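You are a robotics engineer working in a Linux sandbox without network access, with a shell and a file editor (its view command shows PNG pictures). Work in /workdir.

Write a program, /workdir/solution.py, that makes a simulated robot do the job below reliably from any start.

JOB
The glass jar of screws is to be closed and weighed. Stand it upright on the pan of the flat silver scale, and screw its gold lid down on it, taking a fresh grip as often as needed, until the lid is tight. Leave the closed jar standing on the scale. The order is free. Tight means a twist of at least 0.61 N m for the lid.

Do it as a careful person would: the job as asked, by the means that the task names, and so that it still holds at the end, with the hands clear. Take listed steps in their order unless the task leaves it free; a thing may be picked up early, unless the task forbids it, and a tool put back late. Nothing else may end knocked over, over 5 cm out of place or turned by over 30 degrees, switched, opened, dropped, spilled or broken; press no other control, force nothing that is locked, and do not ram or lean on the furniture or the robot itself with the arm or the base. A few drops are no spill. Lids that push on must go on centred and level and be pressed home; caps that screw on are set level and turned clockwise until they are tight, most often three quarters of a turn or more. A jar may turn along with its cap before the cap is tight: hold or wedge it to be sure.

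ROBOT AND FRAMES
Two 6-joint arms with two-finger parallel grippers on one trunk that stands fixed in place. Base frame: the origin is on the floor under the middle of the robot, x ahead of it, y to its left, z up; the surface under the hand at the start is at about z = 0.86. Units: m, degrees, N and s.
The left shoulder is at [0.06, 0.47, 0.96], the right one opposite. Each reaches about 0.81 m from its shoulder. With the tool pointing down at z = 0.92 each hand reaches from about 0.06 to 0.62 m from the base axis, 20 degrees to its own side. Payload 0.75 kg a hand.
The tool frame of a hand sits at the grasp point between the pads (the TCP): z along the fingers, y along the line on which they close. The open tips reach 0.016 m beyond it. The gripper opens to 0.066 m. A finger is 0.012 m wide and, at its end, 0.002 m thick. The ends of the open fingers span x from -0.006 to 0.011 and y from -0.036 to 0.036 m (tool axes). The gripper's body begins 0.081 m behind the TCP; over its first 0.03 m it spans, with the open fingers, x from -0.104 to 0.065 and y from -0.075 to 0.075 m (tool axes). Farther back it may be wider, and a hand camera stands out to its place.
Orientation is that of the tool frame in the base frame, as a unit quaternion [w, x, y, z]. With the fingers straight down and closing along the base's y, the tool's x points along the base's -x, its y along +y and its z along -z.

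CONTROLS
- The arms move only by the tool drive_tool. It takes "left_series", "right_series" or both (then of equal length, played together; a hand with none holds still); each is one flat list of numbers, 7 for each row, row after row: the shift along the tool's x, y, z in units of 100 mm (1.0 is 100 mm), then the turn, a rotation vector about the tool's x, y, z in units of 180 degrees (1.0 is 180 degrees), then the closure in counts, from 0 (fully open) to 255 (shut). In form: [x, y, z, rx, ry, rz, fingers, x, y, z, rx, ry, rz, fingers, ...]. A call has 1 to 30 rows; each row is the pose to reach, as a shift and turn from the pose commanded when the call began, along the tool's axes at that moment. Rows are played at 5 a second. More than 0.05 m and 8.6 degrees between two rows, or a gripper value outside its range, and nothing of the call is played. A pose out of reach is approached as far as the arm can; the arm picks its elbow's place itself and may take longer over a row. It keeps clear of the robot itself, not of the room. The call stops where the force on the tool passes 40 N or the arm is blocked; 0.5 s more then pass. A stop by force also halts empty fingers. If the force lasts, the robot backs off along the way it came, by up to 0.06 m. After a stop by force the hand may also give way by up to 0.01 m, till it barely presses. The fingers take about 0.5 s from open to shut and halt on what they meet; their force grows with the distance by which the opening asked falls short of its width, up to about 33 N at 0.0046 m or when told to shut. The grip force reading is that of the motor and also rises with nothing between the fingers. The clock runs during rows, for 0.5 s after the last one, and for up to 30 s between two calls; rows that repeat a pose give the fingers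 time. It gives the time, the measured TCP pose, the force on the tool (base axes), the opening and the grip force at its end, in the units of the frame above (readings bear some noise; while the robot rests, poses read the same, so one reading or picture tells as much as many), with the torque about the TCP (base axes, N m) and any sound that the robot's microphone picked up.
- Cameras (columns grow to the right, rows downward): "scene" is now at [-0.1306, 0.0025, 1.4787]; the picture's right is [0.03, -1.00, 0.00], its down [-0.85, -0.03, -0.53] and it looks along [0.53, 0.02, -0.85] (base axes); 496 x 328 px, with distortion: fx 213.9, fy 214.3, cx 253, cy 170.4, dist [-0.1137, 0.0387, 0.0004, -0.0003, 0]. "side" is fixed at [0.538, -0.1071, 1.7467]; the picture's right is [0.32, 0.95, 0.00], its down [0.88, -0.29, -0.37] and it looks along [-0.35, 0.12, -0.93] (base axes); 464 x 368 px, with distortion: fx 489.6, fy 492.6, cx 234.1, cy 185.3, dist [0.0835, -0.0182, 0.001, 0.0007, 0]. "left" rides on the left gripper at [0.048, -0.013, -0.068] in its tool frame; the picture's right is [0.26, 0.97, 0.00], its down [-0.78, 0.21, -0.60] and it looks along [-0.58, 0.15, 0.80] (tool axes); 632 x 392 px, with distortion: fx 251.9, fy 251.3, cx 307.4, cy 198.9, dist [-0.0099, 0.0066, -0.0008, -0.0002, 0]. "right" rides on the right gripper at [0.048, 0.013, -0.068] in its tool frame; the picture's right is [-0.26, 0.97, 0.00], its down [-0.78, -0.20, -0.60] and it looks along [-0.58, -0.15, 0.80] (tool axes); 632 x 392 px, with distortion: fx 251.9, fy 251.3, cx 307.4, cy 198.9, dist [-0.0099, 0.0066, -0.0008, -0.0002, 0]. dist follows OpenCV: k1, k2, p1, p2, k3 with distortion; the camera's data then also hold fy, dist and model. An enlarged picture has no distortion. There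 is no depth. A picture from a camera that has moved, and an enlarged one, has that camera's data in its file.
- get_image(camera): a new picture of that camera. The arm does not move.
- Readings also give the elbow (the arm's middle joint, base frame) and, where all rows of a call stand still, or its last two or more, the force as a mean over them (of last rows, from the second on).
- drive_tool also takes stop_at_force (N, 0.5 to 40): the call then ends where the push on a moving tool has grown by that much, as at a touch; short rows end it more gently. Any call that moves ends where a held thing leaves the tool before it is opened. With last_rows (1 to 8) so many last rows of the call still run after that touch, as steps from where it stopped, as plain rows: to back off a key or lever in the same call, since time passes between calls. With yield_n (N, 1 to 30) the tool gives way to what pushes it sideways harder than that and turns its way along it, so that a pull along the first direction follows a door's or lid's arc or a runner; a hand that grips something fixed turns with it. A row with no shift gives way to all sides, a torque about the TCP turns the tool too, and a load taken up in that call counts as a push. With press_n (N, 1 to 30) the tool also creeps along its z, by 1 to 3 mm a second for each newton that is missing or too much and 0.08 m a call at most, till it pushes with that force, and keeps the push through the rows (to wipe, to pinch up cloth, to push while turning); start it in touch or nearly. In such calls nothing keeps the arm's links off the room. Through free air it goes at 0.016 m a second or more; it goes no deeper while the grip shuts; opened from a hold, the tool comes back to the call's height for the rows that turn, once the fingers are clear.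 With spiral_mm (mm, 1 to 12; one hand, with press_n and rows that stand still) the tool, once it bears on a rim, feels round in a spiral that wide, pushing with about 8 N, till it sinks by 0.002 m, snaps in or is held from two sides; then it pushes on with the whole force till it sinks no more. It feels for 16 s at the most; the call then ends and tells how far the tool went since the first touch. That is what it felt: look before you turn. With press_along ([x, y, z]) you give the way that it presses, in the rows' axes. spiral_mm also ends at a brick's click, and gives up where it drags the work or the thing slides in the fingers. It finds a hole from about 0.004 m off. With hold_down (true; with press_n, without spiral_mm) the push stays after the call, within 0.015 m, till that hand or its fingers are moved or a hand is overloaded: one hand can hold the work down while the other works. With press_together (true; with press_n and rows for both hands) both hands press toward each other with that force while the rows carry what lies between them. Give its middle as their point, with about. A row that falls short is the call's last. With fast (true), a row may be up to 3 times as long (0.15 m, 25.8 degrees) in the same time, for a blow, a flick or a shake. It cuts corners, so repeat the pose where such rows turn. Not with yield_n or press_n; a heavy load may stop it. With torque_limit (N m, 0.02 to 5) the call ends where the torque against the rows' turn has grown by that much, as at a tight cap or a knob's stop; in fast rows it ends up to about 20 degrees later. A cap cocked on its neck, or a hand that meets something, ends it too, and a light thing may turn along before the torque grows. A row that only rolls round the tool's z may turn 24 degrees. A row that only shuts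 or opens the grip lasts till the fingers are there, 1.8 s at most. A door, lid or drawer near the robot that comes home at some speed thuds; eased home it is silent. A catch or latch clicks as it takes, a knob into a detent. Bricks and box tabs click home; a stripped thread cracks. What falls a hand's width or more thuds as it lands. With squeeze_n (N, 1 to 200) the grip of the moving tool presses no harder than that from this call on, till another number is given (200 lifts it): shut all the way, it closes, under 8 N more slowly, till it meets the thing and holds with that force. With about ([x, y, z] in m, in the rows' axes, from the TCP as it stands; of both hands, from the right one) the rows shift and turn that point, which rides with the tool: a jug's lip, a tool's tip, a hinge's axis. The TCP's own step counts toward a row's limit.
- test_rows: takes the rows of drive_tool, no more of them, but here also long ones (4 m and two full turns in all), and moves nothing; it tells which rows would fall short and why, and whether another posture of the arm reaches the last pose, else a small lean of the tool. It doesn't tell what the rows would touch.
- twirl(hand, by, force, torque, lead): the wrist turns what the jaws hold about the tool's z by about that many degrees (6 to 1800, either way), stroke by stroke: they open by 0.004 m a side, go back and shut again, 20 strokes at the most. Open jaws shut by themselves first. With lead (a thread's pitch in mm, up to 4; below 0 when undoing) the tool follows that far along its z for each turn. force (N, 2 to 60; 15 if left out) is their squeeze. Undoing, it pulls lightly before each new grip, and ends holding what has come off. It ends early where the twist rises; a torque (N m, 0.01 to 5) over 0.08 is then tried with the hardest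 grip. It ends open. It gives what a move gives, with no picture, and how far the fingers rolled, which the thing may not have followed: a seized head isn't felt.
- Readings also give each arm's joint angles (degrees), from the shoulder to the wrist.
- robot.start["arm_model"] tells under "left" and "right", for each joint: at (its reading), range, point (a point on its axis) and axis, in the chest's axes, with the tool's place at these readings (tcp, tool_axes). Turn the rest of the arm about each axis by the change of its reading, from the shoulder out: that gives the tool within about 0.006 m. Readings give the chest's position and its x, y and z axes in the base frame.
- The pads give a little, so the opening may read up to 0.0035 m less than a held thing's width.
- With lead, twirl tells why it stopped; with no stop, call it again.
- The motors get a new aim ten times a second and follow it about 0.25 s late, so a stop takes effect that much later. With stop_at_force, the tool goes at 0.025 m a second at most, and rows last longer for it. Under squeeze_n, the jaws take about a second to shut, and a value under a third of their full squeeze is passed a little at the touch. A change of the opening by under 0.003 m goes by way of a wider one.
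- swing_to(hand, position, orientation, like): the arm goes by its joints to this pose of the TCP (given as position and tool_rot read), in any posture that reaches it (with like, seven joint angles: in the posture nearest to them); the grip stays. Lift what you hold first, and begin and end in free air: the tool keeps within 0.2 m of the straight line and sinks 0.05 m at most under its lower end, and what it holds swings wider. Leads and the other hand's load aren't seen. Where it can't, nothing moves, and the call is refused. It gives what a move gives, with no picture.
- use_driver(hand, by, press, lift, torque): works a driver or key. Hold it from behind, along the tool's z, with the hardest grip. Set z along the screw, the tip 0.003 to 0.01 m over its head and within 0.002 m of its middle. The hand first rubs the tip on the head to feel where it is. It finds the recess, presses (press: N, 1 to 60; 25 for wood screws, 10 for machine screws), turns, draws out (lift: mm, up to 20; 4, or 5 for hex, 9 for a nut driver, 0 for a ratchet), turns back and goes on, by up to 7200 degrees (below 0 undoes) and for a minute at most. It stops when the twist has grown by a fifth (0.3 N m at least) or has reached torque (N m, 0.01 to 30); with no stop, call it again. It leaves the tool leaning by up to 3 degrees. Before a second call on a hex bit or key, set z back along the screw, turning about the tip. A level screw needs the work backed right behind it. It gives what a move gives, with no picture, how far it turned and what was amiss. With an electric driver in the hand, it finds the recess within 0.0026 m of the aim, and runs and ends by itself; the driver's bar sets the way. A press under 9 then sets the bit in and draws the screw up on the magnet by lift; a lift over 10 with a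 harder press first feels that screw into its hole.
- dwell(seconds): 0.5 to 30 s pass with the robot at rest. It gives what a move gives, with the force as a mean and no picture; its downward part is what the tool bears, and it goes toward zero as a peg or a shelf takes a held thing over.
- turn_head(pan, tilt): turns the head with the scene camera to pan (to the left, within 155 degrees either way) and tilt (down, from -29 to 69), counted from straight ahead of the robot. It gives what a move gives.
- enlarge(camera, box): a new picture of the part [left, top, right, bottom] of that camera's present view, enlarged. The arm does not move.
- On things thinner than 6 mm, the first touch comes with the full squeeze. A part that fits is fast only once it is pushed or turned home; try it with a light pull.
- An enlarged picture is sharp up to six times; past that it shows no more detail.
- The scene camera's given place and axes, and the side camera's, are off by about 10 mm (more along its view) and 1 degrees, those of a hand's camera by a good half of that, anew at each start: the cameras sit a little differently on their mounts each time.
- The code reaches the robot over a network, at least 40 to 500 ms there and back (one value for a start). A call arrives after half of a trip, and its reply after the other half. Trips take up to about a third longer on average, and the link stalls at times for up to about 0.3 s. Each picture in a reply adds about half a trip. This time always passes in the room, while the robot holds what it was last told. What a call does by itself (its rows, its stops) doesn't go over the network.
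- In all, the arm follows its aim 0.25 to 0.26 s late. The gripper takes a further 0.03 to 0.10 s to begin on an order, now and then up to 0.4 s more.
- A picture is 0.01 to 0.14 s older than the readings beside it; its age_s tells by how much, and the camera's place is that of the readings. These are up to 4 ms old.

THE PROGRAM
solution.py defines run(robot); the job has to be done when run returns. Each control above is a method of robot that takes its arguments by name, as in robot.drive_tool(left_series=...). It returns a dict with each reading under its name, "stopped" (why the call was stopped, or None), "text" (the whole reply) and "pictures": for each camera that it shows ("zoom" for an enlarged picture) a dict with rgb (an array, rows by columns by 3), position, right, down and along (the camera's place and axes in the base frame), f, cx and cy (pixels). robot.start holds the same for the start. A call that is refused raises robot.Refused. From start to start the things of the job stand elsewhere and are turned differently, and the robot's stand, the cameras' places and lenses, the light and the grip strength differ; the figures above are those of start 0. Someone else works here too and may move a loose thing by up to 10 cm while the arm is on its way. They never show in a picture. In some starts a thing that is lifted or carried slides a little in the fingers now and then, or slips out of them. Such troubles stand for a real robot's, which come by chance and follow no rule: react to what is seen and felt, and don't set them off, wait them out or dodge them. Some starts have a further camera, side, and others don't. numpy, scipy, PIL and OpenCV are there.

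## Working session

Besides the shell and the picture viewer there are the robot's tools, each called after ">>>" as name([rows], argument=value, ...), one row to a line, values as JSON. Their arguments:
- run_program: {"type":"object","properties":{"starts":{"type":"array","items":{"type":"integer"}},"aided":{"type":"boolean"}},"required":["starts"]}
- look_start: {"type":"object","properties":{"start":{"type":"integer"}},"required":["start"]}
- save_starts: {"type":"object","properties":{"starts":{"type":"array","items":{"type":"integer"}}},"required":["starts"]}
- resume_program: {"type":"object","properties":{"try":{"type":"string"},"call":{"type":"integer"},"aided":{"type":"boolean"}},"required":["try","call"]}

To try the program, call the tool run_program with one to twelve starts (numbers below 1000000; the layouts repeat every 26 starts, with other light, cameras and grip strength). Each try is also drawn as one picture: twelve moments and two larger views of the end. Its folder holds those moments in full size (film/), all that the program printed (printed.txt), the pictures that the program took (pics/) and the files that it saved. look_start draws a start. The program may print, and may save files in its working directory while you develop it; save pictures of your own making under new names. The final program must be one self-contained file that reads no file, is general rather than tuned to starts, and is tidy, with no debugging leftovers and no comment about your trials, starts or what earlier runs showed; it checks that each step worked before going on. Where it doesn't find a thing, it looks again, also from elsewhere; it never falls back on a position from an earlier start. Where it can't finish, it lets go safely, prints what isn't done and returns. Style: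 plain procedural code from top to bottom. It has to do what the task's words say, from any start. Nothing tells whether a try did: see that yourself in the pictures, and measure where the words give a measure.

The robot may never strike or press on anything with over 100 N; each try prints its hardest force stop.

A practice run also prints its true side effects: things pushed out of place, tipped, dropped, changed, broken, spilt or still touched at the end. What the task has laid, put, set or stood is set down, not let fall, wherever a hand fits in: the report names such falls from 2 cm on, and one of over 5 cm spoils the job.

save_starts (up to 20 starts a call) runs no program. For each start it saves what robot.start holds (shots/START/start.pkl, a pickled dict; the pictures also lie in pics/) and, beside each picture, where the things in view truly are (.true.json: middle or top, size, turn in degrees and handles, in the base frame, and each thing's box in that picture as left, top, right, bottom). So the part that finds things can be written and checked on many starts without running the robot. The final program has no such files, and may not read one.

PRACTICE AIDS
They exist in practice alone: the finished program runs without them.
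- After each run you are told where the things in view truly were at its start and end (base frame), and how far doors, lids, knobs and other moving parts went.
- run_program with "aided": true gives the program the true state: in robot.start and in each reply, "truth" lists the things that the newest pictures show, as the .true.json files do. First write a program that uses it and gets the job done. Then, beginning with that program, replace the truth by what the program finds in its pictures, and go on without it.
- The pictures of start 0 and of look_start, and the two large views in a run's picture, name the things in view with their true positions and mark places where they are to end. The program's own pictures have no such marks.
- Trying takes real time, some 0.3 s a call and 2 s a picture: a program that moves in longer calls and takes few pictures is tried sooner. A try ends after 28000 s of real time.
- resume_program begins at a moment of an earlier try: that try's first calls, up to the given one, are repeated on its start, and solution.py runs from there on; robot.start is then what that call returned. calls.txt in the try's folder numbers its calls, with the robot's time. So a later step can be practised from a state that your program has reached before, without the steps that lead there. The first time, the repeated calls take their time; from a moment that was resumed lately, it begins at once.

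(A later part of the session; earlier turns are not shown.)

>>> run_program(starts=[208,209,210,211,212,213,214,215], aided=false)

```text
start 208: the program ran to its end; ended at 437 s after 280 calls; force stops 0; side effects: none; picture: runs/025_start208/film.png
truly, at the start (base frame, m): screw jar middle [0.33, -0.19, 0.906], turned 150.0 degrees; kitchen scale pan top [0.418, 0.1, 0.878], turned -90.0 degrees; kitchen scale tare button middle [0.314, 0.045, 0.879], slid to -0.0 (shut 0.0, open 0.002); lid middle [0.3, -0.07, 0.867], turned -90.0 degrees; kitchen scale middle [0.4, 0.1, 0.869], turned -90.0 degrees; test card middle [0.31, 0.275, 0.86], turned 0.0 degrees; short rail clamp middle [0.595, -0.403, 0.866], turned -81.0 degrees; long rail clamp middle [0.593, -0.43, 0.866], turned -90.0 degrees; relay socket middle [0.618, -0.355, 0.869], turned -89.0 degrees; relay socket middle [0.637, -0.362, 0.885], turned -50.0 degrees; label roll middle [0.6, 0.0, 0.886], turned -90.0 degrees; relay socket middle [0.632, -0.423, 0.885], turned -70.0 degrees; relay socket middle [0.644, -0.439, 0.899], turned 117.0 degrees; relay socket middle [0.63, -0.419, 0.869], turned -67.0 degrees; relay socket middle [0.667, -0.363, 0.897], turned -106.0 degrees; grey terminal block with a red wire middle [0.594, -0.499, 0.864], turned -90.0 degrees
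truly, at the end (base frame, m): screw jar middle [0.421, 0.084, 0.924], turned 168.0 degrees; kitchen scale pan top [0.418, 0.1, 0.878], turned -90.0 degrees; test card middle [0.31, 0.275, 0.86], turned 0.0 degrees; rubber stamp middle [0.6, 0.26, 0.899], turned -80.0 degrees; microfibre cloth middle [0.412, 0.498, 0.863], its own corners [[0.287, 0.626, 0.863], [0.282, 0.382, 0.864], [0.529, 0.376, 0.863], [0.533, 0.619, 0.864]], 100% lying open; lid middle [0.421, 0.084, 0.967], turned 146.0 degrees; kitchen scale middle [0.4, 0.1, 0.869], turned -90.0 degrees; ink pad middle [0.685, 0.27, 0.866], turned -90.0 degrees; dryer heat dial middle [0.731, 0.4, 0.986], turned to -50.0 degrees (shut -50.0, open 50.0); kitchen scale tare button middle [0.314, 0.045, 0.879], slid to -0.0 (shut 0.0, open 0.002); printer power switch middle [0.707, 0.124, 0.945], turned to -25.0 degrees (shut -25.0, open 25.0); dryer door middle [0.73, 0.547, 0.988], turned to 0.0 degrees (shut 0.0, open 110.0); long rail clamp middle [0.593, -0.43, 0.866], turned -90.0 degrees; short rail clamp middle [0.595, -0.403, 0.866], turned -81.0 degrees; label roll middle [0.6, 0.0, 0.886], turned -90.0 degrees; grey terminal block with a red wire middle [0.594, -0.499, 0.864], turned -90.0 degrees
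truly, parts that move: kitchen scale tare button slides from 0 (shut) to 2 (open) mm: -0 at the start, -0 to -0 on the way, -0 at the end; dryer heat dial turns from -50 (shut) to 50 (open) degrees: -50 at the start, -50 to -50 on the way, -50 at the end; printer power switch turns from -25 (shut) to 25 (open) degrees: -25 at the start, -25 to -25 on the way, -25 at the end; dryer door turns from 0 (shut) to 110 (open) degrees: 0 at the start, 0 to 0 on the way, 0 at the end; print key slides from 0 (shut) to 4 (open) mm: -0 at the start, -0 to -0 on the way, -0 at the end; printer lid turns from 0 (shut) to 105 (open) degrees: -0 at the start, -0 to -0 on the way, -0 at the end; grey push button cap slides from 0 (shut) to 5 (open) mm: -0 at the start, -0 to -0 on the way, -0 at the end; dryer heat switch turns from -25 (shut) to 25 (open) degrees: -25 at the start, -25 to -25 on the way, -25 at the end
Trouble: the left hand finds things 4 cm from where they were seen
The lid is tight: the wrist read 0.91 N m.
The closed jar stands on the scale.

start 209: the program ran to its end; ended at 368 s after 276 calls; force stops 0; side effects: none; picture: runs/025_start209/film.png
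truly, at the start (base frame, m): screw jar middle [0.514, -0.104, 0.906], turned -106.0 degrees; kitchen scale pan top [0.468, 0.15, 0.878], turned -90.0 degrees; kitchen scale tare button middle [0.364, 0.095, 0.879], slid to -0.0 (shut 0.0, open 0.002); lid middle [0.35, -0.02, 0.867], turned -90.0 degrees; kitchen scale middle [0.45, 0.15, 0.869], turned -90.0 degrees; test card middle [0.36, 0.325, 0.86], turned 0.0 degrees; label roll middle [0.65, 0.05, 0.886], turned -90.0 degrees
truly, at the end (base frame, m): screw jar middle [0.472, 0.152, 0.924], turned -76.0 degrees; kitchen scale pan top [0.468, 0.15, 0.878], turned -90.0 degrees; test card middle [0.36, 0.325, 0.86], turned 0.0 degrees; lid middle [0.472, 0.152, 0.967], turned 36.0 degrees; kitchen scale middle [0.45, 0.15, 0.869], turned -90.0 degrees; rubber stamp middle [0.65, 0.31, 0.899], turned -80.0 degrees; microfibre cloth middle [0.462, 0.548, 0.863], its own corners [[0.337, 0.676, 0.863], [0.332, 0.432, 0.864], [0.579, 0.426, 0.863], [0.583, 0.669, 0.864]], 100% lying open; kitchen scale tare button middle [0.364, 0.095, 0.879], slid to -0.0 (shut 0.0, open 0.002); ink pad middle [0.735, 0.32, 0.866], turned -90.0 degrees; dryer heat dial middle [0.781, 0.45, 0.986], turned to -50.0 degrees (shut -50.0, open 50.0); printer power switch middle [0.757, 0.174, 0.945], turned to -25.0 degrees (shut -25.0, open 25.0); dryer heat switch middle [0.776, 0.45, 0.915], turned to -25.0 degrees (shut -25.0, open 25.0); label roll middle [0.65, 0.05, 0.886], turned -90.0 degrees; print key middle [0.762, 0.11, 0.935], slid to -0.0 (shut 0.0, open 0.004); long rail clamp middle [0.643, -0.38, 0.866], turned -90.0 degrees; short rail clamp middle [0.645, -0.353, 0.866], turned -81.0 degrees
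truly, parts that move: kitchen scale tare button slides from 0 (shut) to 2 (open) mm: -0 at the start, -0 to -0 on the way, -0 at the end; dryer heat dial turns from -50 (shut) to 50 (open) degrees: -50 at the start, -50 to -50 on the way, -50 at the end; printer power switch turns from -25 (shut) to 25 (open) degrees: -25 at the start, -25 to -25 on the way, -25 at the end; dryer heat switch turns from -25 (shut) to 25 (open) degrees: -25 at the start, -25 to -25 on the way, -25 at the end; print key slides from 0 (shut) to 4 (open) mm: -0 at the start, -0 to -0 on the way, -0 at the end; dryer door turns from 0 (shut) to 110 (open) degrees: 0 at the start, 0 to 0 on the way, 0 at the end; grey push button cap slides from 0 (shut) to 5 (open) mm: -0 at the start, -0 to -0 on the way, -0 at the end; printer lid turns from 0 (shut) to 105 (open) degrees: -0 at the start, -0 to -0 on the way, -0 at the end
The lid is tight: the wrist read 0.96 N m.
The closed jar stands on the scale.

start 210: the program ran to its end; ended at 290 s after 227 calls; force stops 0; side effects: none; picture: runs/025_start210/film.png
truly, at the start (base frame, m): screw jar middle [0.372, -0.142, 0.906], turned 29.0 degrees; kitchen scale pan top [0.418, 0.15, 0.878], turned -90.0 degrees; kitchen scale tare button middle [0.314, 0.095, 0.879], slid to -0.0 (shut 0.0, open 0.002); lid middle [0.3, -0.02, 0.867], turned -90.0 degrees; kitchen scale middle [0.4, 0.15, 0.869], turned -90.0 degrees; test card middle [0.31, 0.325, 0.86], turned 0.0 degrees; label roll middle [0.6, 0.05, 0.886], turned -90.0 degrees; short rail clamp middle [0.595, -0.353, 0.866], turned -81.0 degrees; relay socket middle [0.618, -0.305, 0.869], turned -89.0 degrees; long rail clamp middle [0.593,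 -0.38, 0.866], turned -90.0 degrees; relay socket middle [0.637, -0.312, 0.885], turned -50.0 degrees; relay socket middle [0.632, -0.373, 0.885], turned -70.0 degrees; relay socket middle [0.667, -0.313, 0.897], turned -106.0 degrees; relay socket middle [0.63, -0.369, 0.869], turned -67.0 degrees
truly, at the end (base frame, m): screw jar middle [0.419, 0.153, 0.924], turned 50.0 degrees; kitchen scale pan top [0.418, 0.15, 0.878], turned -90.0 degrees; lid middle [0.419, 0.153, 0.967], turned 2.0 degrees; test card middle [0.31, 0.325, 0.86], turned 0.0 degrees; rubber stamp middle [0.6, 0.31, 0.899], turned -80.0 degrees; kitchen scale middle [0.4, 0.15, 0.869], turned -90.0 degrees; microfibre cloth middle [0.412, 0.548, 0.863], its own corners [[0.287, 0.676, 0.863], [0.282, 0.432, 0.864], [0.529, 0.426, 0.863], [0.533, 0.669, 0.864]], 100% lying open; ink pad middle [0.685, 0.32, 0.866], turned -90.0 degrees; dryer heat dial middle [0.731, 0.45, 0.986], turned to -50.0 degrees (shut -50.0, open 50.0); kitchen scale tare button middle [0.314, 0.095, 0.879], slid to -0.0 (shut 0.0, open 0.002); printer power switch middle [0.707, 0.174, 0.945], turned to -25.0 degrees (shut -25.0, open 25.0); label roll middle [0.6, 0.05, 0.886], turned -90.0 degrees; print key middle [0.712, 0.11, 0.935], slid to -0.0 (shut 0.0, open 0.004); long rail clamp middle [0.593, -0.38, 0.866], turned -90.0 degrees; dryer door middle [0.73, 0.597, 0.988], turned to 0.0 degrees (shut 0.0, open 110.0); grey terminal block with a red wire middle [0.594, -0.449, 0.864], turned -90.0 degrees
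truly, parts that move: kitchen scale tare button slides from 0 (shut) to 2 (open) mm: -0 at the start, -0 to -0 on the way, -0 at the end; dryer heat dial turns from -50 (shut) to 50 (open) degrees: -50 at the start, -50 to -50 on the way, -50 at the end; printer power switch turns from -25 (shut) to 25 (open) degrees: -25 at the start, -25 to -25 on the way, -25 at the end; print key slides from 0 (shut) to 4 (open) mm: -0 at the start, -0 to -0 on the way, -0 at the end; dryer door turns from 0 (shut) to 110 (open) degrees: 0 at the start, 0 to 0 on the way, 0 at the end; printer lid turns from 0 (shut) to 105 (open) degrees: -0 at the start, -0 to -0 on the way, -0 at the end; grey push button cap slides from 0 (shut) to 5 (open) mm: -0 at the start, -0 to -0 on the way, -0 at the end
The lid is tight: the wrist read 0.90 N m.
The closed jar stands on the scale.

start 211: the program ran to its end; ended at 364 s after 226 calls; force stops 0; side effects: none; picture: runs/025_start211/film.png
truly, at the start (base frame, m): screw jar middle [0.289, -0.159, 0.906], turned 68.0 degrees; kitchen scale pan top [0.418, 0.15, 0.878], turned -90.0 degrees; kitchen scale tare button middle [0.314, 0.095, 0.879], slid to -0.0 (shut 0.0, open 0.002); lid middle [0.3, -0.02, 0.867], turned -90.0 degrees; kitchen scale middle [0.4, 0.15, 0.869], turned -90.0 degrees; short rail clamp middle [0.595, -0.353, 0.866], turned -81.0 degrees; long rail clamp middle [0.593, -0.38, 0.866], turned -90.0 degrees; relay socket middle [0.618, -0.305, 0.869], turned -89.0 degrees; relay socket middle [0.632, -0.373, 0.885], turned -70.0 degrees; relay socket middle [0.637, -0.312, 0.885], turned -50.0 degrees; relay socket middle [0.644, -0.389, 0.899], turned 117.0 degrees; relay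 socket middle [0.63, -0.369, 0.869], turned -67.0 degrees; grey terminal block with a red wire middle [0.594, -0.449, 0.864], turned -90.0 degrees; relay socket middle [0.667, -0.313, 0.897], turned -106.0 degrees; smoked plug-in relay middle [0.658, -0.406, 0.874], turned -62.0 degrees; relay socket middle [0.668, -0.304, 0.869], turned -89.0 degrees
truly, at the end (base frame, m): screw jar middle [0.424, 0.142, 0.924], turned 87.0 degrees; kitchen scale pan top [0.418, 0.15, 0.878], turned -90.0 degrees; lid middle [0.424, 0.142, 0.967], turned 26.0 degrees; test card middle [0.31, 0.325, 0.86], turned 0.0 degrees; rubber stamp middle [0.6, 0.31, 0.899], turned -80.0 degrees; kitchen scale middle [0.4, 0.15, 0.869], turned -90.0 degrees; microfibre cloth middle [0.412, 0.548, 0.863], its own corners [[0.287, 0.676, 0.863], [0.282, 0.432, 0.864], [0.529, 0.426, 0.863], [0.533, 0.669, 0.864]], 100% lying open; kitchen scale tare button middle [0.314, 0.095, 0.879], slid to -0.0 (shut 0.0, open 0.002); ink pad middle [0.685, 0.32, 0.866], turned -90.0 degrees; printer power switch middle [0.707, 0.174, 0.945], turned to -25.0 degrees (shut -25.0, open 25.0); dryer heat dial middle [0.731, 0.45, 0.986], turned to -50.0 degrees (shut -50.0, open 50.0); label roll middle [0.6, 0.05, 0.886], turned -90.0 degrees; print key middle [0.712, 0.11, 0.935], slid to -0.0 (shut 0.0, open 0.004); long rail clamp middle [0.593, -0.38, 0.866], turned -90.0 degrees; grey terminal block with a red wire middle [0.594, -0.449, 0.864], turned -90.0 degrees; short rail clamp middle [0.595, -0.353, 0.866], turned -81.0 degrees
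truly, parts that move: kitchen scale tare button slides from 0 (shut) to 2 (open) mm: -0 at the start, -0 to -0 on the way, -0 at the end; printer power switch turns from -25 (shut) to 25 (open) degrees: -25 at the start, -25 to -25 on the way, -25 at the end; dryer heat dial turns from -50 (shut) to 50 (open) degrees: -50 at the start, -50 to -50 on the way, -50 at the end; print key slides from 0 (shut) to 4 (open) mm: -0 at the start, -0 to -0 on the way, -0 at the end; dryer door turns from 0 (shut) to 110 (open) degrees: 0 at the start, 0 to 0 on the way, 0 at the end; printer lid turns from 0 (shut) to 105 (open) degrees: -0 at the start, -0 to -0 on the way, -0 at the end
The lid is tight: the wrist read 0.97 N m.
The closed jar stands on the scale.

start 212: the program ran to its end; ended at 485 s after 402 calls; force stops 0; side effects: none; picture: runs/025_start212/film.png
truly, at the start (base frame, m): screw jar middle [0.344, -0.19, 0.906], turned 108.0 degrees; kitchen scale pan top [0.418, 0.15, 0.878], turned -90.0 degrees; kitchen scale tare button middle [0.314, 0.095, 0.879], slid to -0.0 (shut 0.0, open 0.002); lid middle [0.3, -0.02, 0.867], turned -90.0 degrees; kitchen scale middle [0.4, 0.15, 0.869], turned -90.0 degrees; test card middle [0.31, 0.325, 0.86], turned 0.0 degrees; label roll middle [0.6, 0.05, 0.886], turned -90.0 degrees; short rail clamp middle [0.595, -0.353, 0.866], turned -81.0 degrees; relay socket middle [0.618, -0.305, 0.869], turned -89.0 degrees; relay socket middle [0.637, -0.312, 0.885], turned -50.0 degrees; long rail clamp middle [0.593, -0.38, 0.866], turned -90.0 degrees; relay socket middle [0.632, -0.373, 0.885], turned -70.0 degrees; relay socket middle [0.667, -0.313, 0.897], turned -106.0 degrees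; relay socket middle [0.63, -0.369, 0.869], turned -67.0 degrees; relay socket middle [0.644, -0.389, 0.899], turned 117.0 degrees
truly, at the end (base frame, m): screw jar middle [0.415, 0.148, 0.924], turned 126.0 degrees; kitchen scale pan top [0.418, 0.15, 0.878], turned -90.0 degrees; test card middle [0.31, 0.325, 0.86], turned 0.0 degrees; lid middle [0.415, 0.148, 0.967], turned 23.0 degrees; rubber stamp middle [0.6, 0.31, 0.899], turned -80.0 degrees; microfibre cloth middle [0.412, 0.548, 0.863], its own corners [[0.287, 0.676, 0.863], [0.282, 0.432, 0.864], [0.529, 0.426, 0.863], [0.533, 0.669, 0.864]], 100% lying open; kitchen scale middle [0.4, 0.15, 0.869], turned -90.0 degrees; ink pad middle [0.685, 0.32, 0.866], turned -90.0 degrees; dryer heat dial middle [0.731, 0.45, 0.986], turned to -50.0 degrees (shut -50.0, open 50.0); kitchen scale tare button middle [0.314, 0.095, 0.879], slid to -0.0 (shut 0.0, open 0.002); printer power switch middle [0.707, 0.174, 0.945], turned to -25.0 degrees (shut -25.0, open 25.0); label roll middle [0.6, 0.05, 0.886], turned -90.0 degrees; print key middle [0.712, 0.11, 0.935], slid to -0.0 (shut 0.0, open 0.004); dryer door middle [0.73, 0.597, 0.988], turned to 0.0 degrees (shut 0.0, open 110.0); long rail clamp middle [0.593, -0.38, 0.866], turned -90.0 degrees; grey terminal block with a red wire middle [0.594, -0.449, 0.864], turned -90.0 degrees
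truly, parts that move: kitchen scale tare button slides from 0 (shut) to 2 (open) mm: -0 at the start, -0 to -0 on the way, -0 at the end; dryer heat dial turns from -50 (shut) to 50 (open) degrees: -50 at the start, -50 to -50 on the way, -50 at the end; printer power switch turns from -25 (shut) to 25 (open) degrees: -25 at the start, -25 to -25 on the way, -25 at the end; print key slides from 0 (shut) to 4 (open) mm: -0 at the start, -0 to -0 on the way, -0 at the end; dryer door turns from 0 (shut) to 110 (open) degrees: 0 at the start, 0 to 0 on the way, 0 at the end; printer lid turns from 0 (shut) to 105 (open) degrees: -0 at the start, -0 to -0 on the way, -0 at the end; grey push button cap slides from 0 (shut) to 5 (open) mm: -0 at the start, -0 to -0 on the way, -0 at the end
The lid is tight: the wrist read 0.97 N m.
Trouble: the jar has slipped
Trouble: the jar has slipped
Trouble: the left arm stopped: stopped in row 4 (left hand): the held thing left the tool; the commanded pose is now the measured one
Trouble: the left arm stopped: stopped in row 4 (left hand): the held thing left the tool; the commanded pose is now the measured one
The closed jar stands on the scale.

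start 213: the program ran to its end; ended at 369 s after 254 calls; force stops 0; side effects: none; picture: runs/025_start213/film.png
truly, at the start (base frame, m): screw jar middle [0.328, -0.248, 0.906], turned 25.0 degrees; kitchen scale pan top [0.418, 0.1, 0.878], turned -90.0 degrees; microfibre cloth middle [0.412, 0.498, 0.863], its own corners [[0.287, 0.626, 0.863], [0.282, 0.382, 0.864], [0.529, 0.376, 0.863], [0.533, 0.619, 0.864]], 100% lying open; test card middle [0.31, 0.275, 0.86], turned 0.0 degrees; lid middle [0.3, -0.07, 0.867], turned -90.0 degrees
truly, at the end (base frame, m): screw jar middle [0.419, 0.088, 0.924], turned 54.0 degrees; kitchen scale pan top [0.418, 0.1, 0.878], turned -90.0 degrees; test card middle [0.31, 0.275, 0.86], turned 0.0 degrees; rubber stamp middle [0.6, 0.26, 0.899], turned -80.0 degrees; microfibre cloth middle [0.412, 0.498, 0.863], its own corners [[0.287, 0.626, 0.863], [0.282, 0.382, 0.864], [0.529, 0.376, 0.863], [0.533, 0.619, 0.864]], 100% lying open; lid middle [0.419, 0.088, 0.967], turned 90.0 degrees; kitchen scale middle [0.4, 0.1, 0.869], turned -90.0 degrees; ink pad middle [0.685, 0.27, 0.866], turned -90.0 degrees; dryer heat dial middle [0.731, 0.4, 0.986], turned to -50.0 degrees (shut -50.0, open 50.0); dryer heat switch middle [0.726, 0.4, 0.915], turned to -25.0 degrees (shut -25.0, open 25.0); kitchen scale tare button middle [0.314, 0.045, 0.879], slid to -0.0 (shut 0.0, open 0.002); printer power switch middle [0.707, 0.124, 0.945], turned to -25.0 degrees (shut -25.0, open 25.0); dryer door middle [0.729, 0.548, 0.988], turned to 0.0 degrees (shut 0.0, open 110.0); long rail clamp middle [0.593, -0.43, 0.866], turned -90.0 degrees; short rail clamp middle [0.595, -0.403, 0.866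], turned -81.0 degrees; label roll middle [0.6, 0.0, 0.886], turned -90.0 degrees
truly, parts that move: dryer heat dial turns from -50 (shut) to 50 (open) degrees: -50 at the start, -50 to -50 on the way, -50 at the end; dryer heat switch turns from -25 (shut) to 25 (open) degrees: -25 at the start, -25 to -25 on the way, -25 at the end; kitchen scale tare button slides from 0 (shut) to 2 (open) mm: -0 at the start, -0 to -0 on the way, -0 at the end; printer power switch turns from -25 (shut) to 25 (open) degrees: -25 at the start, -25 to -25 on the way, -25 at the end; dryer door turns from 0 (shut) to 110 (open) degrees: 0 at the start, 0 to 0 on the way, 0 at the end; print key slides from 0 (shut) to 4 (open) mm: -0 at the start, -0 to -0 on the way, -0 at the end; printer lid turns from 0 (shut) to 105 (open) degrees: -0 at the start, -0 to -0 on the way, -0 at the end; grey push button cap slides from 0 (shut) to 5 (open) mm: -0 at the start, -0 to -0 on the way, -0 at the end
The lid is tight: the wrist read 0.95 N m.
The closed jar stands on the scale.

start 214: the program ran to its end; ended at 587 s after 339 calls; force stops 0; side effects: none; picture: runs/025_start214/film.png
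truly, at the start (base frame, m): screw jar middle [0.513, -0.107, 0.906], turned 163.0 degrees; kitchen scale pan top [0.518, 0.1, 0.878], turned -90.0 degrees; kitchen scale tare button middle [0.414, 0.045, 0.879], slid to -0.0 (shut 0.0, open 0.002); lid middle [0.4, -0.07, 0.867], turned -90.0 degrees; kitchen scale middle [0.5, 0.1, 0.869], turned -90.0 degrees; test card middle [0.41, 0.275, 0.86], turned 0.0 degrees
truly, at the end (base frame, m): screw jar middle [0.517, 0.096, 0.924], turned -173.0 degrees; kitchen scale pan top [0.518, 0.1, 0.878], turned -90.0 degrees; test card middle [0.41, 0.275, 0.86], turned 0.0 degrees; lid middle [0.517, 0.096, 0.967], turned 127.0 degrees; microfibre cloth middle [0.512, 0.498, 0.863], its own corners [[0.387, 0.626, 0.863], [0.382, 0.382, 0.864], [0.629, 0.376, 0.863], [0.633, 0.619, 0.864]], 100% lying open; kitchen scale middle [0.5, 0.1, 0.869], turned -90.0 degrees; rubber stamp middle [0.7, 0.26, 0.899], turned -80.0 degrees; kitchen scale tare button middle [0.414, 0.045, 0.879], slid to -0.0 (shut 0.0, open 0.002); ink pad middle [0.785, 0.27, 0.866], turned -90.0 degrees; dryer heat dial middle [0.831, 0.4, 0.986], turned to -50.0 degrees (shut -50.0, open 50.0); dryer heat switch middle [0.826, 0.4, 0.915], turned to -25.0 degrees (shut -25.0, open 25.0); printer power switch middle [0.807, 0.124, 0.945], turned to -25.0 degrees (shut -25.0, open 25.0); label roll middle [0.7, 0.0, 0.886], turned -90.0 degrees
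truly, parts that move: kitchen scale tare button slides from 0 (shut) to 2 (open) mm: -0 at the start, -0 to -0 on the way, -0 at the end; dryer heat dial turns from -50 (shut) to 50 (open) degrees: -50 at the start, -50 to -50 on the way, -50 at the end; dryer heat switch turns from -25 (shut) to 25 (open) degrees: -25 at the start, -25 to -25 on the way, -25 at the end; printer power switch turns from -25 (shut) to 25 (open) degrees: -25 at the start, -25 to -25 on the way, -25 at the end; print key slides from 0 (shut) to 4 (open) mm: -0 at the start, -0 to -0 on the way, -0 at the end; grey push button cap slides from 0 (shut) to 5 (open) mm: -0 at the start, -0 to -0 on the way, -0 at the end; printer lid turns from 0 (shut) to 105 (open) degrees: -0 at the start, -0 to -0 on the way, -0 at the end
Trouble: the right hand finds things 3 cm from where they were seen
Trouble: the left hand finds things 4 cm from where they were seen
The lid is tight: the wrist read 0.92 N m.
The closed jar stands on the scale.

start 215: the program ran to its end; ended at 339 s after 259 calls; force stops 0; side effects: none; picture: runs/025_start215/film.png
truly, at the start (base frame, m): screw jar middle [0.423, -0.081, 0.906], turned 29.0 degrees; kitchen scale pan top [0.418, 0.1, 0.878], turned -90.0 degrees; lid middle [0.3, -0.07, 0.867], turned -90.0 degrees; kitchen scale tare button middle [0.314, 0.045, 0.879], slid to -0.0 (shut 0.0, open 0.002); kitchen scale middle [0.4, 0.1, 0.869], turned -90.0 degrees; test card middle [0.31, 0.275, 0.86], turned 0.0 degrees; label roll middle [0.6, 0.0, 0.886], turned -90.0 degrees; rubber stamp middle [0.6, 0.26, 0.899], turned -80.0 degrees
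truly, at the end (base frame, m): screw jar middle [0.419, 0.104, 0.924], turned 44.0 degrees; kitchen scale pan top [0.418, 0.1, 0.878], turned -90.0 degrees; test card middle [0.31, 0.275, 0.86], turned 0.0 degrees; rubber stamp middle [0.6, 0.26, 0.899], turned -80.0 degrees; microfibre cloth middle [0.412, 0.498, 0.863], its own corners [[0.287, 0.626, 0.863], [0.282, 0.382, 0.864], [0.529, 0.376, 0.863], [0.533, 0.619, 0.864]], 100% lying open; lid middle [0.419, 0.104, 0.967], turned 38.0 degrees; kitchen scale middle [0.4, 0.1, 0.869], turned -90.0 degrees; ink pad middle [0.685, 0.27, 0.866], turned -90.0 degrees; dryer heat dial middle [0.731, 0.4, 0.986], turned to -50.0 degrees (shut -50.0, open 50.0); dryer heat switch middle [0.726, 0.4, 0.915], turned to -25.0 degrees (shut -25.0, open 25.0); kitchen scale tare button middle [0.314, 0.045, 0.879], slid to -0.0 (shut 0.0, open 0.002); printer power switch middle [0.707, 0.124, 0.945], turned to -25.0 degrees (shut -25.0, open 25.0); dryer door middle [0.73, 0.547, 0.988], turned to 0.0 degrees (shut 0.0, open 110.0); long rail clamp middle [0.593, -0.43, 0.866], turned -90.0 degrees; short rail clamp middle [0.595, -0.403, 0.866], turned -81.0 degrees; grey terminal block with a red wire middle [0.594, -0.499, 0.864], turned -90.0 degrees
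truly, parts that move: kitchen scale tare button slides from 0 (shut) to 2 (open) mm: -0 at the start, -0 to -0 on the way, -0 at the end; dryer heat dial turns from -50 (shut) to 50 (open) degrees: -50 at the start, -50 to -50 on the way, -50 at the end; dryer heat switch turns from -25 (shut) to 25 (open) degrees: -25 at the start, -25 to -25 on the way, -25 at the end; printer power switch turns from -25 (shut) to 25 (open) degrees: -25 at the start, -25 to -25 on the way, -25 at the end; dryer door turns from 0 (shut) to 110 (open) degrees: 0 at the start, 0 to 0 on the way, 0 at the end; print key slides from 0 (shut) to 4 (open) mm: -0 at the start, -0 to -0 on the way, -0 at the end; printer lid turns from 0 (shut) to 105 (open) degrees: -0 at the start, -0 to -0 on the way, -0 at the end
The lid is tight: the wrist read 0.90 N m.
The closed jar stands on the scale.
```

View /workdir/runs/025_start212/film.png

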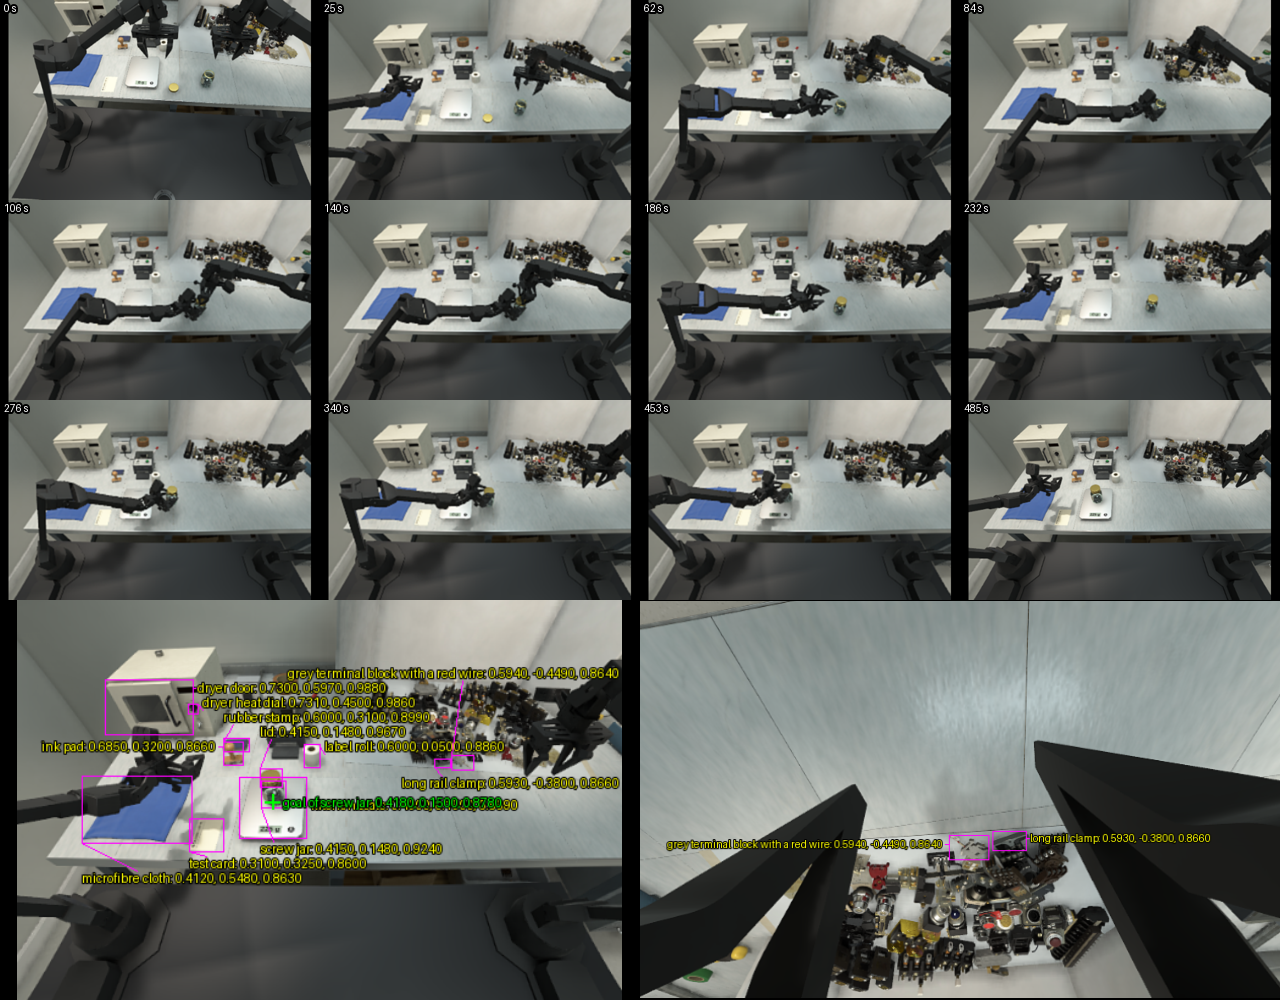

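```bash
cd /workdir/runs/025_start212; ls; cat printed.txt; grep -n -i "left the tool\|thud\|crack\|sound" calls.txt | cut -c1-260 | head -20; sed -n 1,3p calls.txt | cut -c1-300
```

```text
calls.txt
film
film.png
pics
printed.txt
solution.py
The lid is tight: the wrist read 0.97 N m.
Trouble: the jar has slipped
Trouble: the jar has slipped
Trouble: the left arm stopped: stopped in row 4 (left hand): the held thing left the tool; the commanded pose is now the measured one
Trouble: the left arm stopped: stopped in row 4 (left hand): the held thing left the tool; the commanded pose is now the measured one
The closed jar stands on the scale.
1 2.8 s dwell
2 7.3 s drive_tool
3 10.7 s swing_to
```

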